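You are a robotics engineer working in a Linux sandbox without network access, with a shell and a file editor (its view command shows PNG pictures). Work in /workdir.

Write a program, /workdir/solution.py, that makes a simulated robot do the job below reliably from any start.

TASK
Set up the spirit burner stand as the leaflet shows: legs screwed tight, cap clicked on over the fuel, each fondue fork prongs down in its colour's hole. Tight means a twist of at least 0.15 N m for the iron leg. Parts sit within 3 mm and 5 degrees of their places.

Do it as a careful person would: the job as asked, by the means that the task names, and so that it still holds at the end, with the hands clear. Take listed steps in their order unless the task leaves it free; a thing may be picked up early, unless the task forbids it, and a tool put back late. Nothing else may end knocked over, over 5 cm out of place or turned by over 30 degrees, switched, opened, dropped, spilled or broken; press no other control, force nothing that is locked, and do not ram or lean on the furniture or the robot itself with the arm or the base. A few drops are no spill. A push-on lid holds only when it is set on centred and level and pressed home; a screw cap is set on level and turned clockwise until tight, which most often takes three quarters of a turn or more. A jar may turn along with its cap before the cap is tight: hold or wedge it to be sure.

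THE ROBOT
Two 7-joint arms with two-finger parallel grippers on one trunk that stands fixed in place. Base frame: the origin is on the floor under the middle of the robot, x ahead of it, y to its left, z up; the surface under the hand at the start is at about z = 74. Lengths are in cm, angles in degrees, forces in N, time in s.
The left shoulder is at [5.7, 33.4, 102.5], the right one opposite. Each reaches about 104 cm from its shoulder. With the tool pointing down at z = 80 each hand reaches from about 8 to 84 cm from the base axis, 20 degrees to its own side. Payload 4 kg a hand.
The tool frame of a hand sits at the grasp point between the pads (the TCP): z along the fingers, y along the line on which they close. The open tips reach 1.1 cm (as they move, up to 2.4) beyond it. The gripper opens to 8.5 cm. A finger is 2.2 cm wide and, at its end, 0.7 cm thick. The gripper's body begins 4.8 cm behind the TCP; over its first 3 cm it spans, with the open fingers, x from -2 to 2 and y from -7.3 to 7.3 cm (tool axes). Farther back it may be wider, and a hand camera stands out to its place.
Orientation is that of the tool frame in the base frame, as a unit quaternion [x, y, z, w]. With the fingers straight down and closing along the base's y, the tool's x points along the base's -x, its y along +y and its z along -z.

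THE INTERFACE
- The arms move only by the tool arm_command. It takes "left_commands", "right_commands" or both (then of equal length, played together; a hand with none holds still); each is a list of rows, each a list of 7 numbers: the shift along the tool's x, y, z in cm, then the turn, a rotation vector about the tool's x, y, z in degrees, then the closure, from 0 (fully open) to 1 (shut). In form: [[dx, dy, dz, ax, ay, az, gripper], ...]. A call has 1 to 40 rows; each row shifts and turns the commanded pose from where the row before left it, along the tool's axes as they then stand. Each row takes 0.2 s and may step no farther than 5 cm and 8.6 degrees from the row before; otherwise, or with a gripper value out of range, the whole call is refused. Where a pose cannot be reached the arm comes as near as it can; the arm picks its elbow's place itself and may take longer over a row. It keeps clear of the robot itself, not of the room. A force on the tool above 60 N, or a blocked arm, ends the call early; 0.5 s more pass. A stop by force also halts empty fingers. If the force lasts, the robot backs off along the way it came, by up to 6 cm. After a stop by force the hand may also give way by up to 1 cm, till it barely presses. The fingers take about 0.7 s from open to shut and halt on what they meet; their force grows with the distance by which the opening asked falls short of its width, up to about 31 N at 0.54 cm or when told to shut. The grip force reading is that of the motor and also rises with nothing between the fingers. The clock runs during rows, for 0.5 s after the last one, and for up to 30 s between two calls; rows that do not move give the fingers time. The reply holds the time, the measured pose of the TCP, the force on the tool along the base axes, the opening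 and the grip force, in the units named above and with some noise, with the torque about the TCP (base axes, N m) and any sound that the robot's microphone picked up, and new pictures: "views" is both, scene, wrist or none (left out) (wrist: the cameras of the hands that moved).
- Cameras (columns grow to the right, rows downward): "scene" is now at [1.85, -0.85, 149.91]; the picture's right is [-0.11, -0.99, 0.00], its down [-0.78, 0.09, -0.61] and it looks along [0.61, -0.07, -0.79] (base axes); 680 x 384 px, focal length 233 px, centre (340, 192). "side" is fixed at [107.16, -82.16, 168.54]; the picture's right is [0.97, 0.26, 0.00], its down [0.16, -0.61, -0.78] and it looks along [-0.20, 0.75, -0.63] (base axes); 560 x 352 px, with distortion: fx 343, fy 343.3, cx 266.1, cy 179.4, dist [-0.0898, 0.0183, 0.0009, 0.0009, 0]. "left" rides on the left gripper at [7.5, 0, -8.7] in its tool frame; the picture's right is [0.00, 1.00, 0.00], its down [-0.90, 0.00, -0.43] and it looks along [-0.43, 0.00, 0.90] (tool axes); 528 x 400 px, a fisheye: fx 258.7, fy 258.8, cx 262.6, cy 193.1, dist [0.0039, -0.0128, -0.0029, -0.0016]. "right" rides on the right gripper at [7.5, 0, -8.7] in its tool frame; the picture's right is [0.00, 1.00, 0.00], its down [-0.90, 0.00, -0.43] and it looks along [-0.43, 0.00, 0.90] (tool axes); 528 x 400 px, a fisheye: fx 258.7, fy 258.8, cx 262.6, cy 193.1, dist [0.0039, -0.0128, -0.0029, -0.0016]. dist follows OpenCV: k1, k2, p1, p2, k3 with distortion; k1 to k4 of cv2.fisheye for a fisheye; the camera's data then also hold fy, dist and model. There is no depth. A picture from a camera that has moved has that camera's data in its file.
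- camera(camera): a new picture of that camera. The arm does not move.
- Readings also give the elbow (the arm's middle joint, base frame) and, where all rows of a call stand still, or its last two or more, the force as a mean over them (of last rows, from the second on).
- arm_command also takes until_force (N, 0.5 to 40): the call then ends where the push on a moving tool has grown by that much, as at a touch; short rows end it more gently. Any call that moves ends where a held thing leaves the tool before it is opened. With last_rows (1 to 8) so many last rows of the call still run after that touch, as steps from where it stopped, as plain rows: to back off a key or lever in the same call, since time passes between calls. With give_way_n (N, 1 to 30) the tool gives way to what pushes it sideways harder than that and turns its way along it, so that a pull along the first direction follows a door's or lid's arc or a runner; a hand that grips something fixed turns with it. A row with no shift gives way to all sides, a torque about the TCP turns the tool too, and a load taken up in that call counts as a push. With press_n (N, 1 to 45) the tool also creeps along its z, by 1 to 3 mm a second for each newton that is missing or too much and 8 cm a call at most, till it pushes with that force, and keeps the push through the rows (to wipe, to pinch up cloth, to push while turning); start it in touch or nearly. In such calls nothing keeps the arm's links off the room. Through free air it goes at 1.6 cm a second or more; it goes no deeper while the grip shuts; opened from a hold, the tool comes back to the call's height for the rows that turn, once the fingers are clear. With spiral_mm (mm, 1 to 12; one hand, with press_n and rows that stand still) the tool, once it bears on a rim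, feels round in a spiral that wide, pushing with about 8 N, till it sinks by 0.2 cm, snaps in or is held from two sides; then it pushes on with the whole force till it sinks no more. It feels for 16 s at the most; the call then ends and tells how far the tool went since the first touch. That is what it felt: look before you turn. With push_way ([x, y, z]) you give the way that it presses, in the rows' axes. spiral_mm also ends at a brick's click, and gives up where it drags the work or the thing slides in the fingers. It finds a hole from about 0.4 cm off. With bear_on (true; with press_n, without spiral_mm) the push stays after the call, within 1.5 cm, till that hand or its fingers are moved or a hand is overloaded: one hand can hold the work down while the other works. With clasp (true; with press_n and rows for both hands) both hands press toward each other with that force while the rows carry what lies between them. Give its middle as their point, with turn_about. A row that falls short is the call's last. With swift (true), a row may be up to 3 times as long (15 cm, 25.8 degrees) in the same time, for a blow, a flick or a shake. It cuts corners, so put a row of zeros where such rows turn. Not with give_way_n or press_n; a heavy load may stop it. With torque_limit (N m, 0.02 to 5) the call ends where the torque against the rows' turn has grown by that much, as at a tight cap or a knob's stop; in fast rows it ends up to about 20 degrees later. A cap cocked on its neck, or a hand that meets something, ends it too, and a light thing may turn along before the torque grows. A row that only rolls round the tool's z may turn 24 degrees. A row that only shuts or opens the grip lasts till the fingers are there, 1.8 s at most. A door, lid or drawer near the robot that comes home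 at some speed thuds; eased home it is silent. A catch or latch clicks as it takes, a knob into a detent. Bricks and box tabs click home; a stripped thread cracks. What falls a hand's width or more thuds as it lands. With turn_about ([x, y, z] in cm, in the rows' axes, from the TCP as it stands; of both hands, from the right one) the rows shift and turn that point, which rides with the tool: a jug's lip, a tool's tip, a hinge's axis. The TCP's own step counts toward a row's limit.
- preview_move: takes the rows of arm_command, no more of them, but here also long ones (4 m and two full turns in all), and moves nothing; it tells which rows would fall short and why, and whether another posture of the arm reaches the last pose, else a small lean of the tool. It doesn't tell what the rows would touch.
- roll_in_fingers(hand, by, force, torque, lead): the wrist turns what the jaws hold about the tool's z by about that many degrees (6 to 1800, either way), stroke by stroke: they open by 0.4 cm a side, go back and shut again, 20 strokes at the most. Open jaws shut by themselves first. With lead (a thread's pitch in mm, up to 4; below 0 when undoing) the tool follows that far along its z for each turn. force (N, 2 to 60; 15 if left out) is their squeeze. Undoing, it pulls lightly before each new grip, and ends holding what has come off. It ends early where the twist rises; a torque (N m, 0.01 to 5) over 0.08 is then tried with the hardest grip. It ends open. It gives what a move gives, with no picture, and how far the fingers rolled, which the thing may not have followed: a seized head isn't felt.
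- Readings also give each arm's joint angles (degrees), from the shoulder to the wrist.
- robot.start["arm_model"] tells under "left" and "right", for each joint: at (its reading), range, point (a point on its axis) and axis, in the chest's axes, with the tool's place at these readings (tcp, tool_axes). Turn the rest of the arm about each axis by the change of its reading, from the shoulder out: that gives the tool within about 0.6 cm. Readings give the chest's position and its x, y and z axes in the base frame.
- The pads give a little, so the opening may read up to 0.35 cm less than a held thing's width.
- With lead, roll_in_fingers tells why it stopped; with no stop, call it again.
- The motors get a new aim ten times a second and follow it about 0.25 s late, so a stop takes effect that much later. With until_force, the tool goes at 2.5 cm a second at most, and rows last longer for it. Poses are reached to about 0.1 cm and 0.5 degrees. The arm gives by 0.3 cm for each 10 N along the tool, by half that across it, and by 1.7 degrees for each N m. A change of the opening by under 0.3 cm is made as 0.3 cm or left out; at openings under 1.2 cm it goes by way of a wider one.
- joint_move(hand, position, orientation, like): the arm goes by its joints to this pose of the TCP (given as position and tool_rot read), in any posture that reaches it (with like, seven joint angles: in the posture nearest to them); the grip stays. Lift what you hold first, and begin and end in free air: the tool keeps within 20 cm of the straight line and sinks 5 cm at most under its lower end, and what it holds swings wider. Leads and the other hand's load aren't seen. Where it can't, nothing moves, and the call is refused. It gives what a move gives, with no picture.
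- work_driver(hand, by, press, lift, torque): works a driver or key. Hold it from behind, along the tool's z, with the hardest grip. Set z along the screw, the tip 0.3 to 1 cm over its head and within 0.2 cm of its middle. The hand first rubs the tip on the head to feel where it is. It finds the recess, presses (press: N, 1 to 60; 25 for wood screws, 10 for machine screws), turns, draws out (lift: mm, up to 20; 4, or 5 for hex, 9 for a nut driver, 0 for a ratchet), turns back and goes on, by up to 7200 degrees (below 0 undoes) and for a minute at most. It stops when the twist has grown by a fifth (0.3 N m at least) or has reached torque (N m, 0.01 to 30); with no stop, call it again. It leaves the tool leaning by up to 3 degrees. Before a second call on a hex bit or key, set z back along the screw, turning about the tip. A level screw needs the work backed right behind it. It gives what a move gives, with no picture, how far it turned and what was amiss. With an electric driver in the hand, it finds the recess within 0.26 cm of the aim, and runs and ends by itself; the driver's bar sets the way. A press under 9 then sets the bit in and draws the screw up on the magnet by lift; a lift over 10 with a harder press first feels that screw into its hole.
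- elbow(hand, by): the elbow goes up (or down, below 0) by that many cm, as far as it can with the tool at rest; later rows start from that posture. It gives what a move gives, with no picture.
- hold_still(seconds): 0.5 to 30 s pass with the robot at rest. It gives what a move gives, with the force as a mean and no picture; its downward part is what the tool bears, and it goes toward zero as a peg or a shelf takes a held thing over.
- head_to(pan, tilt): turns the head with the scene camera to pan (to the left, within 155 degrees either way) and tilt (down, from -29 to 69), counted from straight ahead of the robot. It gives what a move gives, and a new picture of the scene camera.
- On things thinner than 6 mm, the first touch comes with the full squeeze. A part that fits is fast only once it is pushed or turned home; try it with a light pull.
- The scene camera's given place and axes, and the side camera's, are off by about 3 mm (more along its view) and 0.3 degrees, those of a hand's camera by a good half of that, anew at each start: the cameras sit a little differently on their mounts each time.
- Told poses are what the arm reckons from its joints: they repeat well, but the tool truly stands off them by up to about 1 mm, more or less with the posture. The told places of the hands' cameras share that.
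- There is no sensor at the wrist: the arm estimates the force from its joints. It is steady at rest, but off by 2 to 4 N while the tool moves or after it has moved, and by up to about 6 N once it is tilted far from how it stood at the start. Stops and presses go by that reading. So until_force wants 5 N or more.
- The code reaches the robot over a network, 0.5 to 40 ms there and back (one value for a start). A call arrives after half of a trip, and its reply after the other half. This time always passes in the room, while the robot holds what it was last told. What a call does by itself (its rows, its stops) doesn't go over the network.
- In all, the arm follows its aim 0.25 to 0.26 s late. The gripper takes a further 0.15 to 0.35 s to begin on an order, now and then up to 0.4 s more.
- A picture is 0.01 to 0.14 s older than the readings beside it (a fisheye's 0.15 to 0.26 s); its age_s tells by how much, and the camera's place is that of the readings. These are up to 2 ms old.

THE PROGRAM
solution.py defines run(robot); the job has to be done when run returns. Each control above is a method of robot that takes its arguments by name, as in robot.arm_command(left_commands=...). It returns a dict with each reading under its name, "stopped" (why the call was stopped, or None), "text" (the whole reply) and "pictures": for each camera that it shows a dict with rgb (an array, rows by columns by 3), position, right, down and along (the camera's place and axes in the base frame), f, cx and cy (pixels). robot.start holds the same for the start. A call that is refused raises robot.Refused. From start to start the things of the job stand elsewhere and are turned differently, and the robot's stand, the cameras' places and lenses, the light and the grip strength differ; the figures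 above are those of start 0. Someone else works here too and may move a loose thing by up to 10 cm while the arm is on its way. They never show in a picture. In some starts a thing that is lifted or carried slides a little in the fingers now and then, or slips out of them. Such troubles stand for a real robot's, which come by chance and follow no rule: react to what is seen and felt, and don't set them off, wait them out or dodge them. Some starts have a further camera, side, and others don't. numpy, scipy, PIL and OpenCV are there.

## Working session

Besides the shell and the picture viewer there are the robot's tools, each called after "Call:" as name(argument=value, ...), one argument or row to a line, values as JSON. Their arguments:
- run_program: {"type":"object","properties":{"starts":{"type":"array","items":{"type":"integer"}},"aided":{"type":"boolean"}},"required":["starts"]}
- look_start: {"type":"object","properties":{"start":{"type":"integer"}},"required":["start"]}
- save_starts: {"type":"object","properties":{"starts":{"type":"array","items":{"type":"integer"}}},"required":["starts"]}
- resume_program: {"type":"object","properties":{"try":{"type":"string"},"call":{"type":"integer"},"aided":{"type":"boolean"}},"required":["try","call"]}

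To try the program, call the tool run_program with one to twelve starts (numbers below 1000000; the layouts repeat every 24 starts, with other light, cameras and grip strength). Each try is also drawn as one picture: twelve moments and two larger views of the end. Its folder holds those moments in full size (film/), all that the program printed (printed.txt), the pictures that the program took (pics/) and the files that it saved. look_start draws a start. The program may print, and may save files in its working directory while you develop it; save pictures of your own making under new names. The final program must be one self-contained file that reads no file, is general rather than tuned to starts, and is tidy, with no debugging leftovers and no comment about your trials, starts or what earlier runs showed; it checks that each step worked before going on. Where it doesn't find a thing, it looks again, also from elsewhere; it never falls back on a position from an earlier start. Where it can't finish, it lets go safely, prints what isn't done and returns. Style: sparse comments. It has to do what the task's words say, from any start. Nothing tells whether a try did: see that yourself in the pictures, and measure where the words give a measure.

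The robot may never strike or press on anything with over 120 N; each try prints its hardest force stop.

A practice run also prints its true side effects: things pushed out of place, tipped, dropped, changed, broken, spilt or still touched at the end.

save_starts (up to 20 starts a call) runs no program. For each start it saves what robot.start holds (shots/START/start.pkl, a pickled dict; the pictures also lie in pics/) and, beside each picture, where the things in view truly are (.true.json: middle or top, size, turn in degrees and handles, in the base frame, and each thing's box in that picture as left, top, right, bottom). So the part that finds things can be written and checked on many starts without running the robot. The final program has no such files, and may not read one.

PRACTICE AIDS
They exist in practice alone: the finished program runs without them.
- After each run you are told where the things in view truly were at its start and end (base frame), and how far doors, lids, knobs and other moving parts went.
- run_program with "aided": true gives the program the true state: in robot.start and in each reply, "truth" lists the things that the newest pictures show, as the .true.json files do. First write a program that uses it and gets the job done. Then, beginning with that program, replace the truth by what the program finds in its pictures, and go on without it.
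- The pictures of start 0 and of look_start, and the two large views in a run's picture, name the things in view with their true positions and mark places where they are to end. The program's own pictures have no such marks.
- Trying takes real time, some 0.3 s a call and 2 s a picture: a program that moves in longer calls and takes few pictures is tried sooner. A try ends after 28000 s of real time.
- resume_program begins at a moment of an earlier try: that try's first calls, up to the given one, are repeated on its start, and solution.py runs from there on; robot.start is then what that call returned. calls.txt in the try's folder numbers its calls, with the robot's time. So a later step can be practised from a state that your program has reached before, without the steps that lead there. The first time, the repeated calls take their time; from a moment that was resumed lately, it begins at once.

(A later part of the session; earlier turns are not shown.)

```bash
cd /workdir && wc -l src/*.py && cat mk.sh && ls runs | tail -20 && cat runs/047_start155/log.txt | cut -c1-220 | head -120
```

```text
   111 src/a_base.py
    65 src/b_arm.py
   223 src/c_view.py
   127 src/c_wpaint.py
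   108 src/d_solid.py
   511 src/e_parts.py
   225 src/f_plan.py
   158 src/g_arm.py
   236 src/h_sight.py
   218 src/i_choice.py
    94 src/j_finder.py
   139 src/k_handler.py
   278 src/l_job.py
     4 src/z_run.py
  2497 total
#!/bin/bash
# mk.sh [steps] [run call done]: with run, the world is rebuilt as logged before that call
cd /workdir; cat src/[a-y]_*.py > solution.py; echo -e "\n\nSTEPS = ${1:-12}" >> solution.py
if [ -n "$2" ]; then python - $2 $3 $4 >> solution.py <<'PY'
from vw import *
r=[r for r in records(sys.argv[1]) if r['n']<=int(sys.argv[2])][-1]
m=json.loads(json.dumps(start(0)['arm_model'],default=lambda a:np.asarray(a).tolist()))
print('RESUME =',dict(world={k:(v[0].tolist(),v[1].tolist()) for k,v in r['world'].items()},done=int(sys.argv[3]),model=m))
PY
else echo "RESUME = None" >> solution.py; fi
cat dev_log.py >> solution.py; python -c "import ast;ast.parse(open('solution.py').read())"
040_start122
040_start126
041_start16
042_start3
043_start3
044_start13
045_start13
046_start122
047_start144
047_start145
047_start146
047_start147
047_start148
047_start149
047_start150
047_start151
047_start152
047_start153
047_start154
047_start155
[19s c20] leaflet 0.76 [84.77 14.51] -178
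[23s c22] leaflet 0.76 [84.87 14.51] -178
[23s c22] survey unsure: [('board', [51.0, 10.0]), ('burner cup', [84.0, -13.0]), ('fuel tin', [50.0, -29.0]), ('burner cap', [69.0, -33.0]), ('leg 1', [84.0, 41.0]), ('leg 2', [67.0, 41.0]), ('leg 3', [78.0, 25.0]), ('p
[30s c26]   locate burner cap True 0.89/128 at [ 68.  -33.2  76.2] by [-0.83  0.02  0.  ] 0.0deg
[36s c29]   locate fuel tin True 1.00/84 at [ 49.06 -28.79  76.8 ] by [-0.66  0.11 -0.  ] 0.0deg
[42s c32]   locate blue fork True 0.95/153 at [ 59.58 -20.09  76.1 ] by [-1.    0.16  0.  ] 1.5deg
[44s c35]   locate green fork True 0.90/153 at [ 59.61 -15.91  76.1 ] by [-0.94  0.09  0.  ] 0.3deg
[50s c39]   locate burner cup True 0.91/145 at [ 84.09 -13.05  76.  ] by [-0.07 -0.31 -0.  ] 0.0deg
[55s c42]   locate yellow fork True 0.94/144 at [ 59.65 -11.71  76.1 ] by [-0.91  0.08 -0.  ] 1.7deg
[57s c45]   locate red fork True 0.94/144 at [59.63 -7.5  76.1 ] by [-0.96  0.04 -0.  ] 0.6deg
[60s c48]   locate board True 0.98/378 at [50.77  9.9  76.  ] by [-0.31  0.06 -0.  ] 0.0deg
[70s c54]   locate leg 3 True 0.96/145 at [76.32 24.21 75.25] by [-1.56 -0.31  0.  ] 4.9deg
[74s c57]   locate leg 1 True 0.89/144 at [82.83 40.86 75.25] by [-0.68  0.11 -0.  ] 4.8deg
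[79s c60]   locate leg 2 True 0.92/143 at [66.22 40.71 75.25] by [-0.39 -0.53 -0.  ] 1.8deg
[85s c63]   locate pot ring True 0.99/202 at [47.43 41.37 74.  ] by [-0.02  0.01 -0.  ] 0.5deg
[93s c66]   locate caquelon True 0.91/205 at [81.72 56.11 80.  ] by [ 0.62  0.09 -0.  ] 0.8deg
[93s c66] grasp burner cup left cost 7.6 tilt 36 to [ 49. -12.  74.]
[102s c72]   locate burner cup True 0.88/138 at [ 84.05 -12.97  76.  ] by [-0.04  0.08  0.  ] 0.0deg
[105s c75]   locate burner cup True 1.00/108 at [ 84.06 -12.97  76.  ] by [ 0.01 -0.    0.  ] 0.0deg
[108s c78]   locate burner cup True 1.00/108 at [ 84.05 -12.99  76.  ] by [-0.01 -0.02  0.  ] 0.0deg
[113s c83]   grasped 4.84
[116s c86]     fit burner cup hand 0.97/72 [ 0.01 -0.   -0.04 -0.   -0.01  0.  ] sd [0.01 0.01 0.05 0.2  0.15 0.2 ]
[125s c91]     fit burner cup hand 1.00/72 [ 0.01 -0.01 -0.01  0.   -0.    0.  ] sd [0.01 0.01 0.05 0.2  0.15 0.2 ]
[132s c97]   LOWERED burner cup 0.05 off [ 0.06 -0.02] F [-2.  -0.2  0.2]
[136s c101]   locate burner cup True 0.84/134 at [ 49.02 -12.    76.  ] by [0.02 0.   0.  ] 0.0deg
[136s c101] grasp burner cup left cost 2.8 tilt 0 to [55.53  8.36 76.  ]
[143s c106]   locate burner cup True 0.94/143 at [ 49.02 -11.99  76.  ] by [ 0.01  0.01 -0.  ] 0.0deg
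[146s c109]   locate burner cup True 0.93/143 at [ 49.04 -12.    76.  ] by [ 0.02 -0.01 -0.  ] 0.0deg
[149s c112]   locate burner cup True 0.95/143 at [ 48.99 -12.01  76.  ] by [-0.06 -0.01  0.  ] 0.0deg
[154s c117]   grasped 5.0
[157s c120]     fit burner cup hand 0.99/103 [-0.   -0.01 -0.04 -0.01 -0.04  0.  ] sd [0.01 0.01 0.02 0.19 0.14 0.2 ]
[159s c122]   stopped joint_move stopped (left hand): the held thing left the tool; the commanded pose is now the measured one
[159s c122]   SWING the burner cup slipped out of the fingers [ 19.1  48.4 -27.5  72.2  23.   63.9 -72.3] [ 10.44  45.09 -30.    76.72  23.15  64.23 -70.18] [54.7   1.61 86.4 ] [55.51  8.36 88.03]
[159s c122] !! 159 s: the burner cup slipped out of the fingers
[176s c129] leaflet 0.72 [84.87 14.52] -178
[176s c129] survey unsure: [('burner cup', [55.0, -4.0])] missing: []
[183s c133]   locate burner cup False 0.57/145 at [54.2   7.54 78.  ] by [-0.92 11.23  1.55] 90.0deg
[198s c137]   locate burner cup False 0.58/147 at [54.61 -3.94 76.45] by [-0.52 -0.25  0.  ] 75.3deg
[205s c140]   locate burner cup True 0.63/99 at [54.02 -2.12 76.45] by [5.02 9.82 0.45] 126.8deg
[205s c140] grasp red fork right cost 4.9 tilt 0 to [ 60.26 -27.5   74.55]
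[214s c144]   locate red fork True 0.91/153 at [59.67 -7.57 76.1 ] by [ 0.03 -0.07 -0.  ] 0.0deg
[217s c147]   locate red fork True 0.92/149 at [59.65 -7.55 76.1 ] by [-0.01  0.02 -0.  ] 0.1deg
[220s c150]   locate red fork True 0.97/146 at [59.65 -7.56 76.1 ] by [ 0.   -0.01  0.  ] 0.0deg
[225s c155]   grasped 1.12
[227s c158]     fit red fork hand 0.88/92 [ 0.   -0.01  0.03 -0.12  0.04 -0.01] sd [0.01 0.01 0.02 0.1  0.14 0.2 ]
[232s c163]     fit red fork hand 0.88/91 [ 0.    0.01  0.01 -0.01  0.04  0.  ] sd [0.01 0.01 0.02 0.09 0.14 0.2 ]
[239s c169]   LOWERED red fork -0.07 off [0.01 0.04] F [-1.6 -0.9  1.2]
[243s c173]   locate red fork True 0.80/152 at [ 45.09 -18.71  74.55] by [-0.02  0.04 -0.  ] 0.1deg
[243s c173] grasp yellow fork right cost 6.0 tilt 30 to [73.   19.   74.55]
[250s c178]   locate yellow fork True 0.95/129 at [ 59.7  -11.77  76.1 ] by [ 0.06 -0.06 -0.  ] 0.1deg
[253s c181]   locate yellow fork True 0.98/129 at [ 59.66 -11.78  76.1 ] by [-0.04 -0.    0.  ] 0.3deg
[256s c184]   locate yellow fork True 0.89/105 at [ 59.7  -11.74  76.1 ] by [0.04 0.04 0.  ] 0.1deg
[261s c189]   grasped 1.12
[263s c192]     fit yellow fork hand 0.90/63 [ 0.   -0.01  0.1  -0.07 -0.   -0.  ] sd [0.01 0.01 0.02 0.12 0.15 0.2 ]
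[276s c199]     fit yellow fork hand 0.92/63 [ 0.   -0.01  0.01 -0.19  0.   -0.01] sd [0.01 0.02 0.02 0.12 0.15 0.2 ]
[284s c205]   LOWERED yellow fork 0.01 off [ 0.04 -0.01] F [-0.6  0.2  2.7]
[288s c209]   locate yellow fork True 1.00/129 at [72.99  1.5  74.55] by [-0.01 -0.   -0.  ] 0.4deg
[288s c209] grasp green fork right cost 5.5 tilt 0 to [ 33.5  -12.74  74.55]
[297s c214]   locate green fork True 0.84/153 at [ 59.5  -15.96  76.1 ] by [-0.11 -0.05 -0.  ] 0.1deg
[301s c217]   locate green fork True 0.90/149 at [ 59.6 -16.   76.1] by [ 0.1  -0.04 -0.  ] 0.1deg
[304s c220]   locate green fork True 0.92/146 at [ 59.58 -15.95  76.1 ] by [-0.02  0.04  0.  ] 0.1deg
[308s c225]   grasped 1.08
[311s c228]     fit green fork hand 0.90/91 [ 0.   -0.01  0.05 -0.08  0.05 -0.  ] sd [0.01 0.01 0.02 0.12 0.14 0.2 ]
[320s c233]     fit green fork hand 0.75/91 [ 0.    0.01  0.01 -0.01  0.06 -0.  ] sd [0.01 0.01 0.02 0.12 0.14 0.2 ]
[320s c233]     fit green fork hand 0.77/91 [ 0.04  0.01  0.04 -0.01  0.21 -0.  ] sd [0.05 0.01 0.04 0.14 0.34 0.49]
[327s c239]   LOWERED green fork -0.10 off [0.04 0.06] F [-0.5  0.   1.7]
[330s c243]   locate green fork True 0.76/152 at [ 42.39 -28.04  74.55] by [ 0.14 -0.14 -0.  ] 0.1deg
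[330s c243] !! 330 s: no way is found to bring the burner cup to its place
[339s c249] leaflet 0.77 [84.81 14.51] -178
[339s c249] survey unsure: [('burner cup', [54.0, -2.0])] missing: []
[347s c254]   locate burner cup True 0.63/146 at [53.79  7.11 78.  ] by [-0.22  9.22  1.55] 126.8deg
[347s c254] grasp burner cup left cost 2.7 tilt 0 to [55.53  8.36 76.  ]
[355s c258]   locate burner cup False 0.55/141 at [54.51  7.88 78.  ] by [0.72 0.77 0.  ] 0.0deg
[355s c258] !! 355 s: the burner cup is not where it was
[368s c264] leaflet 0.75 [84.8 14.5] -178
[368s c264] survey unsure: [('burner cup', [55.0, -4.0])] missing: []
[375s c268]   locate burner cup False 0.55/96 at [54.52 -2.63 76.45] by [-0.94  0.89  2.1 ] 90.1deg
[384s c272]   locate burner cup False 0.59/98 at [53.97 -1.88 74.35] by [-1.49  1.64  0.  ] 0.0deg
[395s c277] survey unsure: [('burner cup', [56.0, -4.0])] missing: []
[404s c282]   locate burner cup True 0.63/145 at [54.28  7.56 78.  ] by [-1.48 11.27  1.55] 90.0deg
[404s c282] grasp burner cup right cost 3.0 tilt 0 to [55.53  8.36 76.  ]
[416s c287]   locate burner cup False 0.50/134 at [56.34  8.41 78.  ] by [ 2.06  0.85 -0.  ] 0.0deg
[416s c287] !! 416 s: the burner cup is not where it was
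[434s c294] leaflet 0.74 [84.81 14.47] -178
[434s c294] survey unsure: [('burner cup', [55.0, -3.0])] missing: []
[441s c299]   locate burner cup False 0.58/145 at [54.22  7.58 78.  ] by [-1.07 10.93  1.55] 90.0deg
[456s c303]   locate burner cup False 0.57/147 at [54.6  -4.   76.45] by [-0.68 -0.66  0.  ] 75.8deg
[472s c308] survey unsure: [('burner cup', [55.0, -4.0])] missing: []
[479s c312]   locate burner cup True 0.60/98 at [55.39 -5.34 76.45] by [ 0.02 -1.68  2.1 ] 106.8deg
[479s c312] grasp burner cup right cost 7.1 tilt 35 to [46. -6. 74.]
[496s c318]   locate burner cup True 0.72/145 at [53.84 -3.29 77.19] by [-1.55  2.04  0.74] 26.5deg
[496s c318] !! 496 s: the burner cup has moved
[515s c324] leaflet 0.75 [84.87 14.52] -178
[515s c324] survey unsure: [] missing: []
[515s c324] grasp burner cup right cost 9.2 tilt 41 to [46. -6. 74.]
[529s c330]   locate burner cup False 0.57/147 at [57.81  4.06 78.  ] by [3.97 7.35 0.81] 101.9deg
[529s c330] !! 529 s: the burner cup is not where it was
[549s c338] leaflet 0.73 [84.89 14.54] -178
[549s c338] survey unsure: [('burner cup', [54.0, -3.0])] missing: []
[556s c342]   locate burner cup False 0.59/145 at [54.1   7.63 78.  ] by [ 0.26 10.92  0.81] 101.9deg
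[569s c346]   locate burner cup True 0.62/99 at [53.9  -2.26 76.45] by [ 0.06  1.03 -0.74] 163.6deg
[569s c346] !! 569 s: no way is found to bring the burner cup to its place
[587s c353] leaflet 0.75 [84.77 14.49] -178
[587s c353] survey unsure: [('burner cup', [54.0, -2.0])] missing: []
[595s c358]   locate burner cup False 0.59/145 at [54.05  7.74 78.  ] by [ 0.15 10.    1.55] 141.5deg
[608s c362]   locate burner cup False 0.58/146 at [55.01 -3.55 76.45] by [ 1.11 -1.29 -0.  ] 170.0deg
[623s c367] survey unsure: [('burner cup', [55.0, -3.0])] missing: []
[630s c371]   locate burner cup True 0.61/146 at [53.95  6.9  78.  ] by [-1.34 10.38  1.55] 90.0deg
[630s c371] grasp burner cup left cost 2.9 tilt 0 to [55.53  8.36 76.  ]
[639s c375]   locate burner cup False 0.58/139 at [55.17  7.41 78.  ] by [1.22 0.5  0.  ] 0.0deg
[639s c375] !! 639 s: the burner cup is not where it was
[646s c377] !! Not done: fit the burner cup; fit the fuel tin; fit the burner cap; fit the leg 1; fit the leg 2; fit the leg 3; fit the pot ring; fit the caquelon; fit the red fork; fit the yellow fork; fit the green for
```

```bash
cd /workdir && cat src/a_base.py src/b_arm.py src/c_view.py
```

```text
"""Sets up the spirit burner stand: cup, fuel, cap, legs, pot ring, caquelon, forks."""
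import copy
import itertools
import re

import cv2
import numpy as np
from scipy import ndimage
from scipy.sparse.csgraph import dijkstra
from scipy.spatial.transform import Rotation

X, Y, UP = np.eye(3)
DOWN = np.diag([-1.0, 1.0, -1.0])
HANDS = ("left", "right")
TABLE = 74.0


def vec(*values):
    return np.array(values, float)


def norm(v):
    return np.linalg.norm(v, axis=-1)


def unit(v):
    v = np.asarray(v, float)
    return v / np.maximum(norm(v), 1e-9)[..., None]


def turn(axis, degrees):
    return Rotation.from_rotvec(unit(axis) * np.radians(degrees)).as_matrix()


def heading(degrees):
    a = np.radians(degrees)
    return np.stack([np.cos(a), np.sin(a), 0 * a], -1)


def bearing(v):
    return np.degrees(np.arctan2(v[1], v[0]))


def wrap(degrees, period=360.0):
    return (degrees + period / 2) % period - period / 2


def between(a, b):
    return np.degrees(np.arccos(np.clip(unit(a) @ unit(b), -1, 1)))


def at_height(p, z):
    return vec(p[0], p[1], z)


def align(a, b):
    """The shortest turn that takes direction a to direction b."""
    axis = np.cross(a, b)
    return turn(axis if norm(axis) > 1e-9 else np.cross(a, [0.6, 0.8, 0.01]), between(a, b))


class Pose:
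    def __init__(self, p, R=np.eye(3)):
        self.p, self.R = np.array(p, float), np.array(R, float)

    def __matmul__(self, other):
        if isinstance(other, Pose):
            return Pose(self.p + self.R @ other.p, self.R @ other.R)
        return self.p + np.asarray(other, float) @ self.R.T

    def __add__(self, shift):
        return Pose(self.p + shift, self.R)

    def inverse(self):
        return Pose(-self.R.T @ self.p, self.R.T)

    def back(self, distance):
        return self + -distance * self.z

    def about(self, point, R):
        return Pose(point + R @ (self.p - point), R @ self.R)

    def twist_to(self, other):
        return Rotation.from_matrix(self.R.T @ other.R).as_rotvec(degrees=True)

    def toward(self, other, part):
        R = Rotation.from_rotvec(self.twist_to(other) * part, degrees=True).as_matrix()
        return Pose(self.p + (other.p - self.p) * part, self.R @ R)

    @property
    def z(self):
        return self.R[:, 2]

    @property
    def yaw(self):
        return bearing(self.R[:, 0])


def flat(p, yaw=0.0):
    return Pose(p, turn(UP, yaw))


def tool_axes(yaw, tilt=0.0):
    """Fingers down, the camera looking toward yaw; tilt swings the fingers that way too."""
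    return turn(UP, yaw) @ turn(Y, -tilt) @ DOWN


class Failed(Exception):
    pass


class Kinematics:
    """The arm's chain, reckoned from its straight posture."""

    def __init__(self, model, chest):
        self.low, self.high = np.array(model["range"], float).T
        self.axes = unit(model["axis"]) @ chest.R.T
        self.points = chest @ model["point"]
        self.tcp = chest @ model["tcp"]
        self.tool = Rotation.from_matrix(chest.R @ np.array(model["tool_axes"]).T).as_matrix()
        points, axes, tcp, tool = self.forward(-np.array([model["at"]], float))
        self.points, self.axes, self.tcp, self.tool = points[0], axes[0], tcp[0], tool[0]
        self.wrist_in_tool = self.tool.T @ (self.points[5] - self.tcp)
        a, b = self.axes[4], self.axes[5]
        self.wrist_frame = np.array([unit(np.cross(b, a)), unit(np.cross(a, np.cross(b, a))), a]).T

    def chain(self, q):
        R = np.broadcast_to(np.eye(3), (len(q), 3, 3))
        t = np.zeros((len(q), 3))
        points, axes = [], []
        for j in range(q.shape[1]):
            points.append(t + R @ self.points[j])
            axes.append(R @ self.axes[j])
            R = R @ Rotation.from_rotvec(np.radians(q[:, j, None]) * self.axes[j]).as_matrix()
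            t = points[-1] - R @ self.points[j]
        return np.stack(points, 1), np.stack(axes, 1), t, R

    def forward(self, q):
        points, axes, t, R = self.chain(q)
        return points, axes, t + R @ self.tcp, R @ self.tool

    def inverse(self, p, R, swivel, flip):
        """Joint angles for many poses at a given third joint and wrist side, and which exist."""
        wrist = p + R @ self.wrist_in_tool
        d = wrist - self.points[1]
        upper, fore = norm(self.points[3] - self.points[1]), norm(self.points[5] - self.points[3])
        span = np.clip(norm(d), 20, upper + fore - 0.2)
        bend = np.arccos((span ** 2 - upper ** 2 - fore ** 2) / (2 * upper * fore))
        q = np.zeros((len(p), 4))
        q[:, 2], q[:, 3] = swivel, np.degrees(bend)
        _, _, t, F = self.chain(q)
        w = t + F @ self.points[5] - self.points[1]
        lean = np.arccos(np.clip(d[:, 2] / np.hypot(w[:, 0], w[:, 2]), -1, 1))
        q[:, 1] = np.degrees(lean - np.arctan2(w[:, 0], w[:, 2]))
        out = np.arctan2(w[:, 1], np.hypot(w[:, 0], w[:, 2]) * np.sin(lean))
        q[:, 0] = np.degrees(np.arctan2(d[:, 1], d[:, 0]) - out) * np.sign(self.axes[0, 2])
        free = [0, 1, 3]
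        for _ in range(5):
            points, axes, t, F = self.chain(q)
            w = t + F @ self.points[5]
            miss = wrist - w
            J = np.cross(axes[:, free], w[:, None] - points[:, free])
            step = np.linalg.solve(J @ J.transpose(0, 2, 1) + 0.5 * np.eye(3), J @ miss[..., None])
            q[:, free] += np.clip(np.degrees(step[..., 0]), -10, 10)
        M = self.wrist_frame.T @ F.transpose(0, 2, 1) @ R @ self.tool.T @ self.wrist_frame
        side = np.where(flip, -1.0, 1.0)
        rest = np.degrees([np.arctan2(side * M[:, 1, 2], side * M[:, 0, 2]),
                           side * np.arccos(np.clip(M[:, 2, 2], -1, 1)),
                           np.arctan2(side * M[:, 2, 1], -side * M[:, 2, 0])]).T
        q = wrap(np.c_[q, rest])
        return q, norm(miss) < 0.3

    def margin(self, q):
        return np.minimum(q - self.low, self.high - q)


MOUNT = Pose([7.505, 0, -8.74], np.array([[0, 1, 0], [-0.9028, 0, -0.43], [-0.43, 0, 0.9028]]).T)
MOUNT.R = Rotation.from_matrix(MOUNT.R).as_matrix()


def finger_tip(opening):
    """How far the finger tips reach beyond the TCP."""
    return np.interp(opening, [0, 1.7, 3.4, 5.1, 6.8, 8.5], [2.42, 2.42, 2.3, 2.06, 1.67, 1.1])


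def box_edges(low, high, count=7):
    grid = np.array(list(itertools.product(np.linspace(0, 1, count), repeat=3)))
    grid = grid[((grid == 0) | (grid == 1)).sum(1) >= 2]
    return np.array(low) + grid * (np.array(high) - np.array(low))


class View:
    """One picture with its camera's geometry; a hand's view knows the tool's pose too."""

    def __init__(self, picture, mount=MOUNT, opening=None):
        self.rgb = np.asarray(picture["rgb"], np.float32)[..., :3]
        axes = np.array([picture["right"], picture["down"], picture["along"]], float).T
        self.pose = Pose(picture["position"], Rotation.from_matrix(axes).as_matrix())
        self.focal = vec(picture["f"], picture.get("fy", picture["f"]))
        self.centre = vec(picture["cx"], picture["cy"])
        self.lens = picture["dist"] if picture.get("model") == "fisheye" else None
        self.free = np.zeros(self.rgb.shape[:2], np.uint8)
        self.free[2:-2, 2:-2] = 1
        self.tool = None
        if self.lens is not None:
            rows, columns = np.indices(self.free.shape)
            self.free[np.hypot(columns - self.centre[0], rows - self.centre[1]) > 262] = 0
            self.tool = self.pose @ MOUNT.inverse()
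            self.pose = self.tool @ mount
            if opening is not None:
                self.hide_gripper(opening)

    def bent(self, angle):
        return angle * np.polyval([*self.lens[::-1], 1], angle * angle)

    def project(self, points):
        local = (np.asarray(points, float) - self.pose.p) @ self.pose.R
        if self.lens is None:
            return self.centre + self.focal * local[..., :2] / np.maximum(local[..., 2:], 1e-3)
        off = norm(local[..., :2]) + 1e-12
        angle = np.minimum(np.arctan2(off, local[..., 2]), 1.6)
        return self.centre + self.focal * local[..., :2] * (self.bent(angle) / off)[..., None]

    def rays(self, pixels):
        off = (np.asarray(pixels, float) - self.centre) / self.focal
        if self.lens is None:
            return unit(np.concatenate([off, np.ones_like(off[..., :1])], -1)) @ self.pose.R.T
        angle = radius = norm(off)[..., None] + 1e-9
        for _ in range(8):
            angle = angle * radius / self.bent(angle)
        return np.concatenate([off / radius * np.sin(angle), np.cos(angle)], -1) @ self.pose.R.T

    def on_level(self, pixels, z):
        rays = self.rays(pixels)
        return self.pose.p + rays * (z - self.pose.p[2]) / np.minimum(rays[..., 2:], -1e-3)

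    def sample(self, image, pixels):
        grid = np.clip(pixels, -9, 9999).astype(np.float32)
        shape, count = grid.shape[:-1], grid.size // 2
        grid = np.resize(grid, (count // 256 + 1, 256, 2))
        values = cv2.remap(image, grid, None, cv2.INTER_LINEAR).reshape(-1, *image.shape[2:])
        return values[:count].reshape(shape + image.shape[2:])

    def sees(self, pixels):
        return self.sample(self.free, pixels) > 0

    def contrast(self, edges, shifts):
        """How much the colours differ across each edge, from 0 to 1, for each of the shifts."""
        pixels = [self.project(edges[:, :3] + side * edges[:, 6:9] + shifts[:, None]) for side in (-0.16, 0.16)]
        inside, outside = (self.sample(self.rgb, side) for side in pixels)
        step = np.tanh(8 * norm(inside - outside) / ((inside + outside).mean(-1) + 50))
        return np.where(self.sees(pixels[0]) & self.sees(pixels[1]), step, 0.3)

    def hide(self, points, border=3):
        hull = cv2.convexHull(np.round(self.project(points)).astype(np.int32).clip(-3000, 3000))
        cv2.fillConvexPoly(self.free, hull, 0)
        cv2.polylines(self.free, [hull], True, 0, 2 * border + 1)

    def hide_gripper(self, opening):
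        half, tip = opening / 2, finger_tip(opening)
        root = box_edges([-1.95, 0.6, -8], [1.95, 2.0, -7.5])
        knuckle = box_edges([-1.95, half + 0.3, tip - 5.2], [1.95, half + 1.4, tip - 4.1])
        link = box_edges([-1.4, half + 1, tip - 5.6], [1.4, half + 3.2, tip - 4.2])
        parts = (box_edges([-1.1, half, tip - 3.8], [1.1, half + 0.8, tip]),
                 box_edges([-0.7, half + 0.5, tip - 4.5], [0.8, half + 1.5, tip - 0.9]),
                 np.r_[root, knuckle], np.r_[root + [0, 4.5, 0], link], np.r_[root, link],
                 box_edges([-1.7, 0, -8], [1.7, 2.6, -4.8]))
        for part, side in itertools.product(parts, (1, -1)):
            self.hide(self.tool @ (part * [1, side, 1]))


BRIGHT = vec(1, 1, 1) / 3
DARK = -BRIGHT


def edge(points, tangent, outward, tone):
    """Edge samples, one row each; a tone, or any of up to three, weighs the colours so that the inside is higher."""
    return np.hstack(np.broadcast_arrays(np.asarray(points, float), tangent, outward, *np.resize(tone, (3, 3))))


def moved(edges, pose):
    return np.c_[pose @ edges[:, :3], edges[:, 3:6] @ pose.R.T, edges[:, 6:9] @ pose.R.T, edges[:, 9:]]


def segment(a, b, outward, tone, spacing=0.4):
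    a, b = np.array(a, float), np.array(b, float)
    parts = np.linspace(0, 1, max(2, int(norm(b - a) / spacing) + 1))[:, None]
    return edge(a + parts * (b - a), unit(b - a), outward, tone)


def circle(radius, z, tone, centre=(0, 0), count=72, inward=False):
    out = heading(np.arange(count) * 360 / count)
    return edge(vec(*centre, z) + radius * out, np.cross(UP, out), -out if inward else out, tone)


def facing(edges, eye):
    """The cosine between each edge's outward way and the way to the eye."""
    return (unit(eye - edges[:, :3]) * edges[:, 6:9]).sum(1)


def wall(top, depth, eye):
    """The outline of a wall below its top edge: its foot where it faces the eye."""
    edges = top.copy()
    edges[facing(top, eye) > 0, 2] -= depth
    return edges


def wire(a, b, width, eye, spacing=0.3):
    """A thin shiny line, lighter or darker than what is behind it; it has no tone."""
    return segment(a, b, width * unit(np.cross(np.subtract(b, a), eye - np.array(a))), (0, 0, 0), spacing)


def edge_profiles(view, edges, pose, reach):
    """How sharply the tone falls outward across each edge, within reach pixels of it."""
    points = pose @ edges[:, :3]
    pixels = view.project(points)
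    along = unit(view.project(points + 0.01 * edges[:, 3:6] @ pose.R.T) - pixels)
    normal = along[:, ::-1] * [1, -1]
    out = 100 * (normal * (view.project(points + 0.01 * edges[:, 6:9] @ pose.R.T) - pixels)).sum(1)
    normal *= np.where(out < 0, -1, 1)[:, None]
    steps = np.arange(-reach - 3, reach + 3.1, 0.5)
    track = pixels[:, None] + steps[:, None] * normal[:, None]

    def across(track, along):
        return sum(view.sample(view.rgb, track + k * along[:, None]) for k in (-1, 0, 1)) / 3

    colours = across(track, along)
    tones = colours @ edges[:, 9:18].reshape(-1, 3, 3).transpose(0, 2, 1)
    fall = -5 * ndimage.gaussian_filter1d(tones, 1.6, axis=1, order=1, mode="nearest").min(2)
    thin = np.flatnonzero(~edges[:, 9:12].any(1))
    if len(thin):
        aside = (np.maximum(np.abs(out[thin]), 1.6)[:, None] * normal[thin])[:, None]
        left, right = (across(track[thin] + k * aside, along[thin]) for k in (1, -1))
        odd = np.minimum(norm(colours[thin] - left), norm(colours[thin] - right)) - norm(left - right) / 2
        width = np.clip(np.median(np.abs(out[thin])) * 0.6, 1, 5)
        fall[thin] = ndimage.gaussian_filter1d(np.maximum(odd, 0), width, axis=1, mode="nearest")
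    level = ndimage.uniform_filter1d(colours.mean(2), 11, axis=1)
    fall = fall / (level + 25) * view.sees(track)
    return pixels, normal, steps[6:-6], fall[:, 6:-6], view.sees(pixels)


def nudged(pose, x, frame):
    """The pose shifted (cm) and turned (degrees) along the axes of a frame and about its origin."""
    return pose.about(frame.p, Rotation.from_rotvec(frame.R @ x[3:6], degrees=True).as_matrix()) + frame.R @ x[:3]


class Fit:
    """Moves a model until its edges lie on those in the views.

    Slack is the spread allowed in the frame, fringe that of the pixels by which all edges show too far out.
    """

    def __init__(self, views, outline, pose, slack, reaches, frame, in_sight=None, fringe=0.2):
        spread = np.maximum(np.r_[slack, fringe], 1e-5)
        x = np.zeros(7)
        self.pose, self.shift, self.spread = pose, x[:6], spread[:6]
        for reach in reaches:
            rows = [self.measure(view, outline, pose, x, frame, reach, in_sight) for view in views]
            J, miss, weight, self.edges = (np.concatenate(part) for part in zip(*rows))
            self.count = len(miss)
            if self.count < 12:
                self.score = 0.0
                return
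            step = np.zeros(7)
            for scale in np.geomspace(max(reach / 2, 0.6), max(reach / 6, 0.45), 7):
                w = weight / (1 + ((miss - J @ step) / scale) ** 2) ** 2
                H = J.T @ (J * w[:, None]) + np.diag(spread ** -2.0)
                step = np.linalg.solve(H, J.T @ (w * miss) - x / spread ** 2)
            x = x + step
            self.found = (np.abs(miss - J @ step) < 1.0) & (weight > 0.15)
            self.pose, self.score = nudged(pose, x, frame), self.found.mean()
            self.shift, self.spread = x[:6], np.sqrt(np.diag(np.linalg.inv(H)))[:6]

    @property
    def matched(self):
        return self.score * self.count

    @property
    def merit(self):
        """The edges found less those missed."""
        return 2 * self.matched - self.count

    @staticmethod
    def measure(view, outline, start, x, frame, reach, in_sight):
        pose = nudged(start, x, frame)
        edges = outline(pose.inverse() @ view.pose.p)
        pixels, normal, steps, fall, seen = edge_profiles(view, edges, pose, reach)
        if in_sight is not None:
            seen &= in_sight(pose @ edges[:, :3], view.pose.p)
        peaks = np.where((fall[:, 1:-1] >= fall[:, :-2]) & (fall[:, 1:-1] > fall[:, 2:]), fall[:, 1:-1], 0)
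        best = 1 + np.argmax(peaks / (1 + (steps[1:-1] / reach) ** 2), 1)
        row = np.arange(len(edges))
        a, b, c = fall[row, best - 1], fall[row, best], fall[row, best + 1]
        miss = steps[best] + np.clip(0.25 * (a - c) / np.minimum(a - 2 * b + c, -1e-9), -0.3, 0.3) - x[6]
        strength = np.maximum(peaks[row, best - 1], 0)
        J = [((view.project(nudged(start, x + 0.01 * d, frame) @ edges[:, :3]) - pixels) * normal).sum(1) * 100
             for d in np.eye(7)[:6]]
        weight = strength ** 2 / (strength ** 2 + 0.1 ** 2)
        return np.c_[np.array(J).T, np.ones(len(edges))][seen], miss[seen], weight[seen], edges[seen]
```

```bash
cd /workdir && cat src/c_wpaint.py src/d_solid.py
```

```text
# Ranges of log(red / green), log(blue / green) and log brightness, all relative to the table top.
PAINTS = {
    "wood": ((-0.07, 0.07), (-0.07, 0.05), (-0.5, 0.3)),
    "ground": ((-0.08, 0.2), (-0.2, 0.06), (-0.65, 0.3)),
    "cork": ((0.07, 0.22), (-0.11, 0.05), (-0.9, -0.28)),
    "pine": ((-0.03, 0.09), (-0.24, -0.12), (-0.5, 0.15)),
    "copper": ((0.28, 1.3), (-0.9, -0.08), (-2.4, -0.2)),
    "gel": ((-1.2, -0.35), (0.18, 0.48), (-0.7, 0.3)),
    "grey": ((-0.22, -0.04), (0.1, 0.3), (-0.75, 0.4)),
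    "steel": ((-0.6, -0.04), (0.08, 0.4), (-1.6, 0.9)),
    "card": ((-0.2, 0.1), (-0.06, 0.22), (-1.2, 0.5)),
    "iron": ((-0.25, 0.2), (-0.3, 0.35), (-3.5, -0.85)),
    "hole": ((-0.3, 0.3), (-0.3, 0.35), (-3.5, -0.6)),
    "brass": ((-0.06, 0.3), (-1.3, -0.27), (-1.4, 0.15)),
    "orange": ((0.2, 0.6), (-0.8, -0.18), (-0.9, 0.15)),
    "cream": ((-0.14, -0.03), (-0.03, 0.1), (-0.5, 0.35)),
    "red": ((0.38, 1.2), (-0.12, 0.2), (-1.3, 0.0)),
    "yellow": ((-0.15, 0.15), (-1.4, -0.35), (-0.8, 0.25)),
    "green": ((-0.9, -0.28), (-0.6, -0.12), (-1.3, 0.05)),
    "blue": ((-0.55, -0.15), (0.4, 0.85), (-1.2, 0.05)),
}


def patch(paint, points, normals=(0, 0, 0)):
    """Points of one paint; with normals they count only where they face the eye."""
    points = np.array(points, float).reshape(-1, 3)
    return paint, points, np.broadcast_to(np.array(normals, float), points.shape)


def rim(points, inward, depth=2):
    """Pairs of points astride the edge of some card, which differs from what lies beside it."""
    return patch("rim", np.r_[points + depth * inward, points - 2 * inward])


def around(radius, z, count=12, centre=(0, 0)):
    return vec(*centre, z) + radius * heading(np.arange(count) * 360 / count)


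def lattice(xs, ys, zs):
    return np.stack(np.meshgrid(xs, ys, zs), -1).reshape(-1, 3).astype(float)


class Painted:
    """A view as maps of how well each pixel matches each paint."""

    def __init__(self, view, table_colour):
        self.view, self.maps = view, {}
        logs = np.log((view.rgb + 10) / (table_colour + 10)).astype(np.float32)
        self.shades = (logs[..., 0] - logs[..., 1], logs[..., 2] - logs[..., 1], logs.mean(2))

    def map(self, paint):
        if paint not in self.maps:
            off = sum((np.maximum(np.maximum(low - shade, shade - high), 0) / soft) ** 2
                      for shade, (low, high), soft in zip(self.shades, PAINTS[paint], (0.06, 0.06, 0.2)))
            self.maps[paint] = np.exp(-off).astype(np.float32)
        return self.maps[paint]

    def shown(self, paint, pixels):
        if paint != "rim":
            return self.view.sample(self.map(paint), pixels)
        if paint not in self.maps:
            red, blue, light = self.shades
            unprinted = cv2.morphologyEx(np.dstack([light, self.map("card")]), cv2.MORPH_CLOSE, np.ones((5, 5)))
            self.maps[paint] = cv2.blur(np.dstack([cv2.medianBlur(blue - red, 5), unprinted]), (2, 2))
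        inside, outside = np.split(self.view.sample(self.maps[paint], pixels), 2, 1)
        step = (inside - outside)[..., 0] / 0.14 + np.abs(inside - outside)[..., 1] / 0.4
        return np.tile(np.clip(step, 0, 1) * inside[..., 2], 2)

    def match(self, patches, stance, spots):
        """How well the patches agree with the picture at each spot: rows of x, y and yaw."""
        R = Rotation.from_rotvec(spots[:, 2:] * UP, degrees=True).as_matrix() @ stance.R
        p = np.c_[spots[:, :2], 0 * spots[:, 0]] + stance.p[2] * UP
        p += Rotation.from_rotvec(spots[:, 2:] * UP, degrees=True).apply(stance.p * [1, 1, 0])
        return self.agreement(patches, p, R)

    def agreement(self, patches, p, R):
        doubt = np.zeros(len(p))
        for paint, points, normals in patches:
            points = p[:, None] + points @ R.transpose(0, 2, 1)
            faces = ((self.view.pose.p - points) * (normals @ R.transpose(0, 2, 1))).sum(-1) >= 0
            pixels = self.view.project(points)
            seen = faces & self.view.sees(pixels)
            hits = (self.shown(paint, pixels) * seen).sum(1)
            doubt += (faces.sum(1) + 0.1) / (hits + 0.35 * (faces & ~seen).sum(1) + 0.01)
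        return len(patches) / doubt

    def near(self, look, pose):
        """The best match within 2 cm of a pose."""
        point = (pose @ look.stance.inverse() @ look.pivot) * [1, 1, 0]
        steps = np.linspace(-2, 2, 11)
        return self.match(look.keys + look.patches, pose + -point, point + lattice(steps, steps, [-8, -4, 0, 4, 8])).max()

    def search(self, look, low, high, count=1):
        """The best matches within the corners low and high, as pairs of a score and a pose."""
        stance = Pose(-look.pivot * [1, 1, 0]) @ look.stance
        step = max(look.step, np.sqrt(np.prod(high - low) / 30000))
        spots = lattice(np.arange(low[0], high[0], step), np.arange(low[1], high[1], step), [0])
        if look.keys:
            score = self.match(look.keys, stance, spots)
            spots = spots[[i for i in np.argsort(-score)[:500] if score[i] > 0.35]]
        if not len(spots):
            return []
        yaws = np.arange(0, look.period, look.turn)
        spots = (spots[:, None] + yaws[:, None] * UP).reshape(-1, 3)
        patches, found = look.keys + look.patches, []
        score = self.match(patches, stance, spots)
        for _ in range(count + 2):
            best = spots[np.argmax(score)]
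            score[norm(spots[:, :2] - best[:2]) < 2.5 * max(1, look.step)] = 0
            for scale in (0.4, 0.2):
                near = np.arange(-3, 4) * scale
                trials = best + lattice(near * step, near * step, near * look.turn * (len(yaws) > 1))
                fine = self.match(patches, stance, trials)
                best = np.average(trials, 0, np.exp((fine - fine.max()) * 80))
            found.append((fine.max(), flat([*best[:2], 0], best[2]) @ stance))
        return sorted(found, key=lambda pair: -pair[0])


class Look:
    """How a thing is painted in one stance; the keys look the same at any yaw about the pivot."""

    def __init__(self, keys, patches=(), stance=flat([0, 0, TABLE]), pivot=(0, 0, 0), period=360, turn=10, step=0.6):
        self.keys, self.patches, self.stance = list(keys), list(patches), stance
        self.pivot = stance @ pivot
        self.period, self.turn, self.step = period if patches else turn, turn, step


class Solid:
    """A box, or an upright drum, in the frame of its thing."""

    def __init__(self, low, high, drum=False, bevel=0.0, R=np.eye(3)):
        low, high = np.array(low, float), np.array(high, float)
        self.frame = Pose(R @ (low + high) / 2, R)
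        self.half, self.drum, self.bevel = (high - low) / 2, drum, bevel

    def distance(self, pose, points):
        q = np.abs((pose @ self.frame).inverse() @ points)
        if self.drum:
            q = np.stack([np.hypot(q[..., 0], q[..., 1]), q[..., 2]], -1) - self.half[1:]
        else:
            q = q - self.half
        return norm(np.maximum(q, 0)) + np.minimum(q.max(-1), 0)

    def crossing(self, pose, points, eye):
        """Whether the line from the eye meets it before, and behind, each point."""
        local = (pose @ self.frame).inverse()
        a = local @ points
        d = unit(local @ eye - a) + 1e-9
        ends = np.sort([(-self.half - a) / d, (self.half - a) / d], 0)
        if self.drum:
            A, B = (d[:, :2] ** 2).sum(1), (a * d)[:, :2].sum(1)
            root = np.sqrt(np.maximum(B * B - A * ((a[:, :2] ** 2).sum(1) - self.half[0] ** 2), 0))
            ends[:, :, :2] = np.array([(-B - root) / A, (-B + root) / A])[..., None]
        enter, leave = ends[0].max(1), ends[1].min(1)
        met = leave > enter + 0.02
        return met & (leave > 0.15), met & (enter < -0.15)

    def skin(self):
        """Points on its edges, 2 cm apart at the most."""
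        steps = [np.linspace(-h, h, int(h) + 2) for h in self.half]
        if self.drum:
            ring = self.half[0] * heading(np.linspace(0, 360, int(3 * self.half[0]) + 4, endpoint=False))
            return self.frame @ np.concatenate([ring + z * UP for z in steps[2]])
        grid = np.array(list(itertools.product(*steps)))
        return self.frame @ grid[np.isclose(np.abs(grid), self.half).sum(1) >= 2]

    def outline(self, eye, tone, spacing=0.3):
        eye, core = self.frame.inverse() @ eye, self.half - self.bevel
        corners, lines = [], []
        if self.drum:
            out = heading(np.linspace(0, 360, int(2 * np.pi * core[0] / spacing) + 8, endpoint=False))
            corners = [(out * core[0] + end * core[2], np.cross(UP, out), out, end) for end in (UP, -UP)]
            if norm(eye[:2]) > self.half[0]:
                spread = np.degrees(np.arccos(self.half[0] / norm(eye[:2])))
                for side in heading(bearing(eye) + vec(spread, -spread)):
                    middle, rise = side * self.half[0], UP * max(core[2] - 0.15, 0)
                    lines.append(segment(middle - rise, middle + rise + 1e-3 * UP, side, tone, spacing))
        else:
            for axis, s, t in itertools.product(range(3), (1, -1), (1, -1)):
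                along, a, b = np.roll(np.eye(3), -axis, 0) * [[1], [s], [t]]
                steps = np.linspace(-1, 1, int(2 * core[axis] / spacing) + 3)[1:-1, None]
                corners.append(((a + b + steps * along) * core, along, a, b))
        for points, along, a, b in corners:
            to_a, to_b = (((eye - points) * n).sum(1, keepdims=True) for n in (a, b))
            out = unit(np.abs(to_b) * a + np.abs(to_a) * b)
            lines.append(edge(points + self.bevel * out, along, out, tone)[(to_a * to_b < 0)[:, 0]])
        return moved(np.concatenate(lines), self.frame)


def drum(radius, bottom, top, centre=(0, 0), bevel=0.0):
    x, y = centre
    return Solid([x - radius, y - radius, bottom], [x + radius, y + radius, top], True, bevel)


HERE = Pose([0, 0, 0])


def unhidden(edges, eye, solids):
    for solid in solids:
        edges = edges[~solid.crossing(HERE, edges[:, :3], eye)[0]]
    return edges


class Lathe:
    """A turned shape: rows of radius and height from the foot upward."""

    def __init__(self, *profile):
        self.profile = np.array([(0, profile[0][1]), *profile, (0, profile[-1][1])], float)

    def first_met(self, points, ways):
        """The height at which each ray first runs into the shape, or -1."""
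        track = points[:, None] + np.linspace(0.12, 10, 100)[:, None] * ways[:, None]
        radii = np.interp(track[..., 2], self.profile[:, 1], self.profile[:, 0], 0, 0)
        inside = norm(track[..., :2]) < radii - 0.02
        return np.where(inside.any(1), track[np.arange(len(track)), inside.argmax(1), 2], -1)

    def outline(self, eye, tone, spacing=0.2):
        """Its visible outline, and the height of what lies behind each edge."""
        lines, slopes = [], unit(np.diff(self.profile, axis=0))
        for (r, z), (next_r, next_z), (dr, dz) in zip(self.profile, self.profile[1:], slopes):
            cosine = (r + dr / dz * (eye[2] - z)) / norm(eye[:2]) if dz > 0 else 1
            for side in heading(bearing(eye) + np.degrees(np.arccos(cosine)) * vec(1, -1)) if abs(cosine) < 1 else ():
                lines.append(segment(side * r + z * UP, side * next_r + next_z * UP, side * dz - dr * UP, tone, spacing)[1:-1])
        for (r, z), below, above in zip(self.profile[1:], slopes, slopes[1:]):
            rim = circle(r, z, tone, count=int(2 * np.pi * r / spacing) + 8)
            a, b = (rim[:, 6:9] * dz - dr * UP for dr, dz in (below, above))
            to_a, to_b = (((eye - rim[:, :3]) * n).sum(1, keepdims=True) for n in (a, b))
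            rim[:, 6:9] = unit(np.abs(to_b) * a + np.abs(to_a) * b)
            lines.append(rim[(to_a * to_b < 0)[:, 0] & (below[0] * above[1] > below[1] * above[0])])
        edges = np.concatenate(lines)
        ways = unit(eye - edges[:, :3])
        seen = self.first_met(edges[:, :3], ways) < 0
        return edges[seen], self.first_met(edges[seen, :3], -ways[seen])
```

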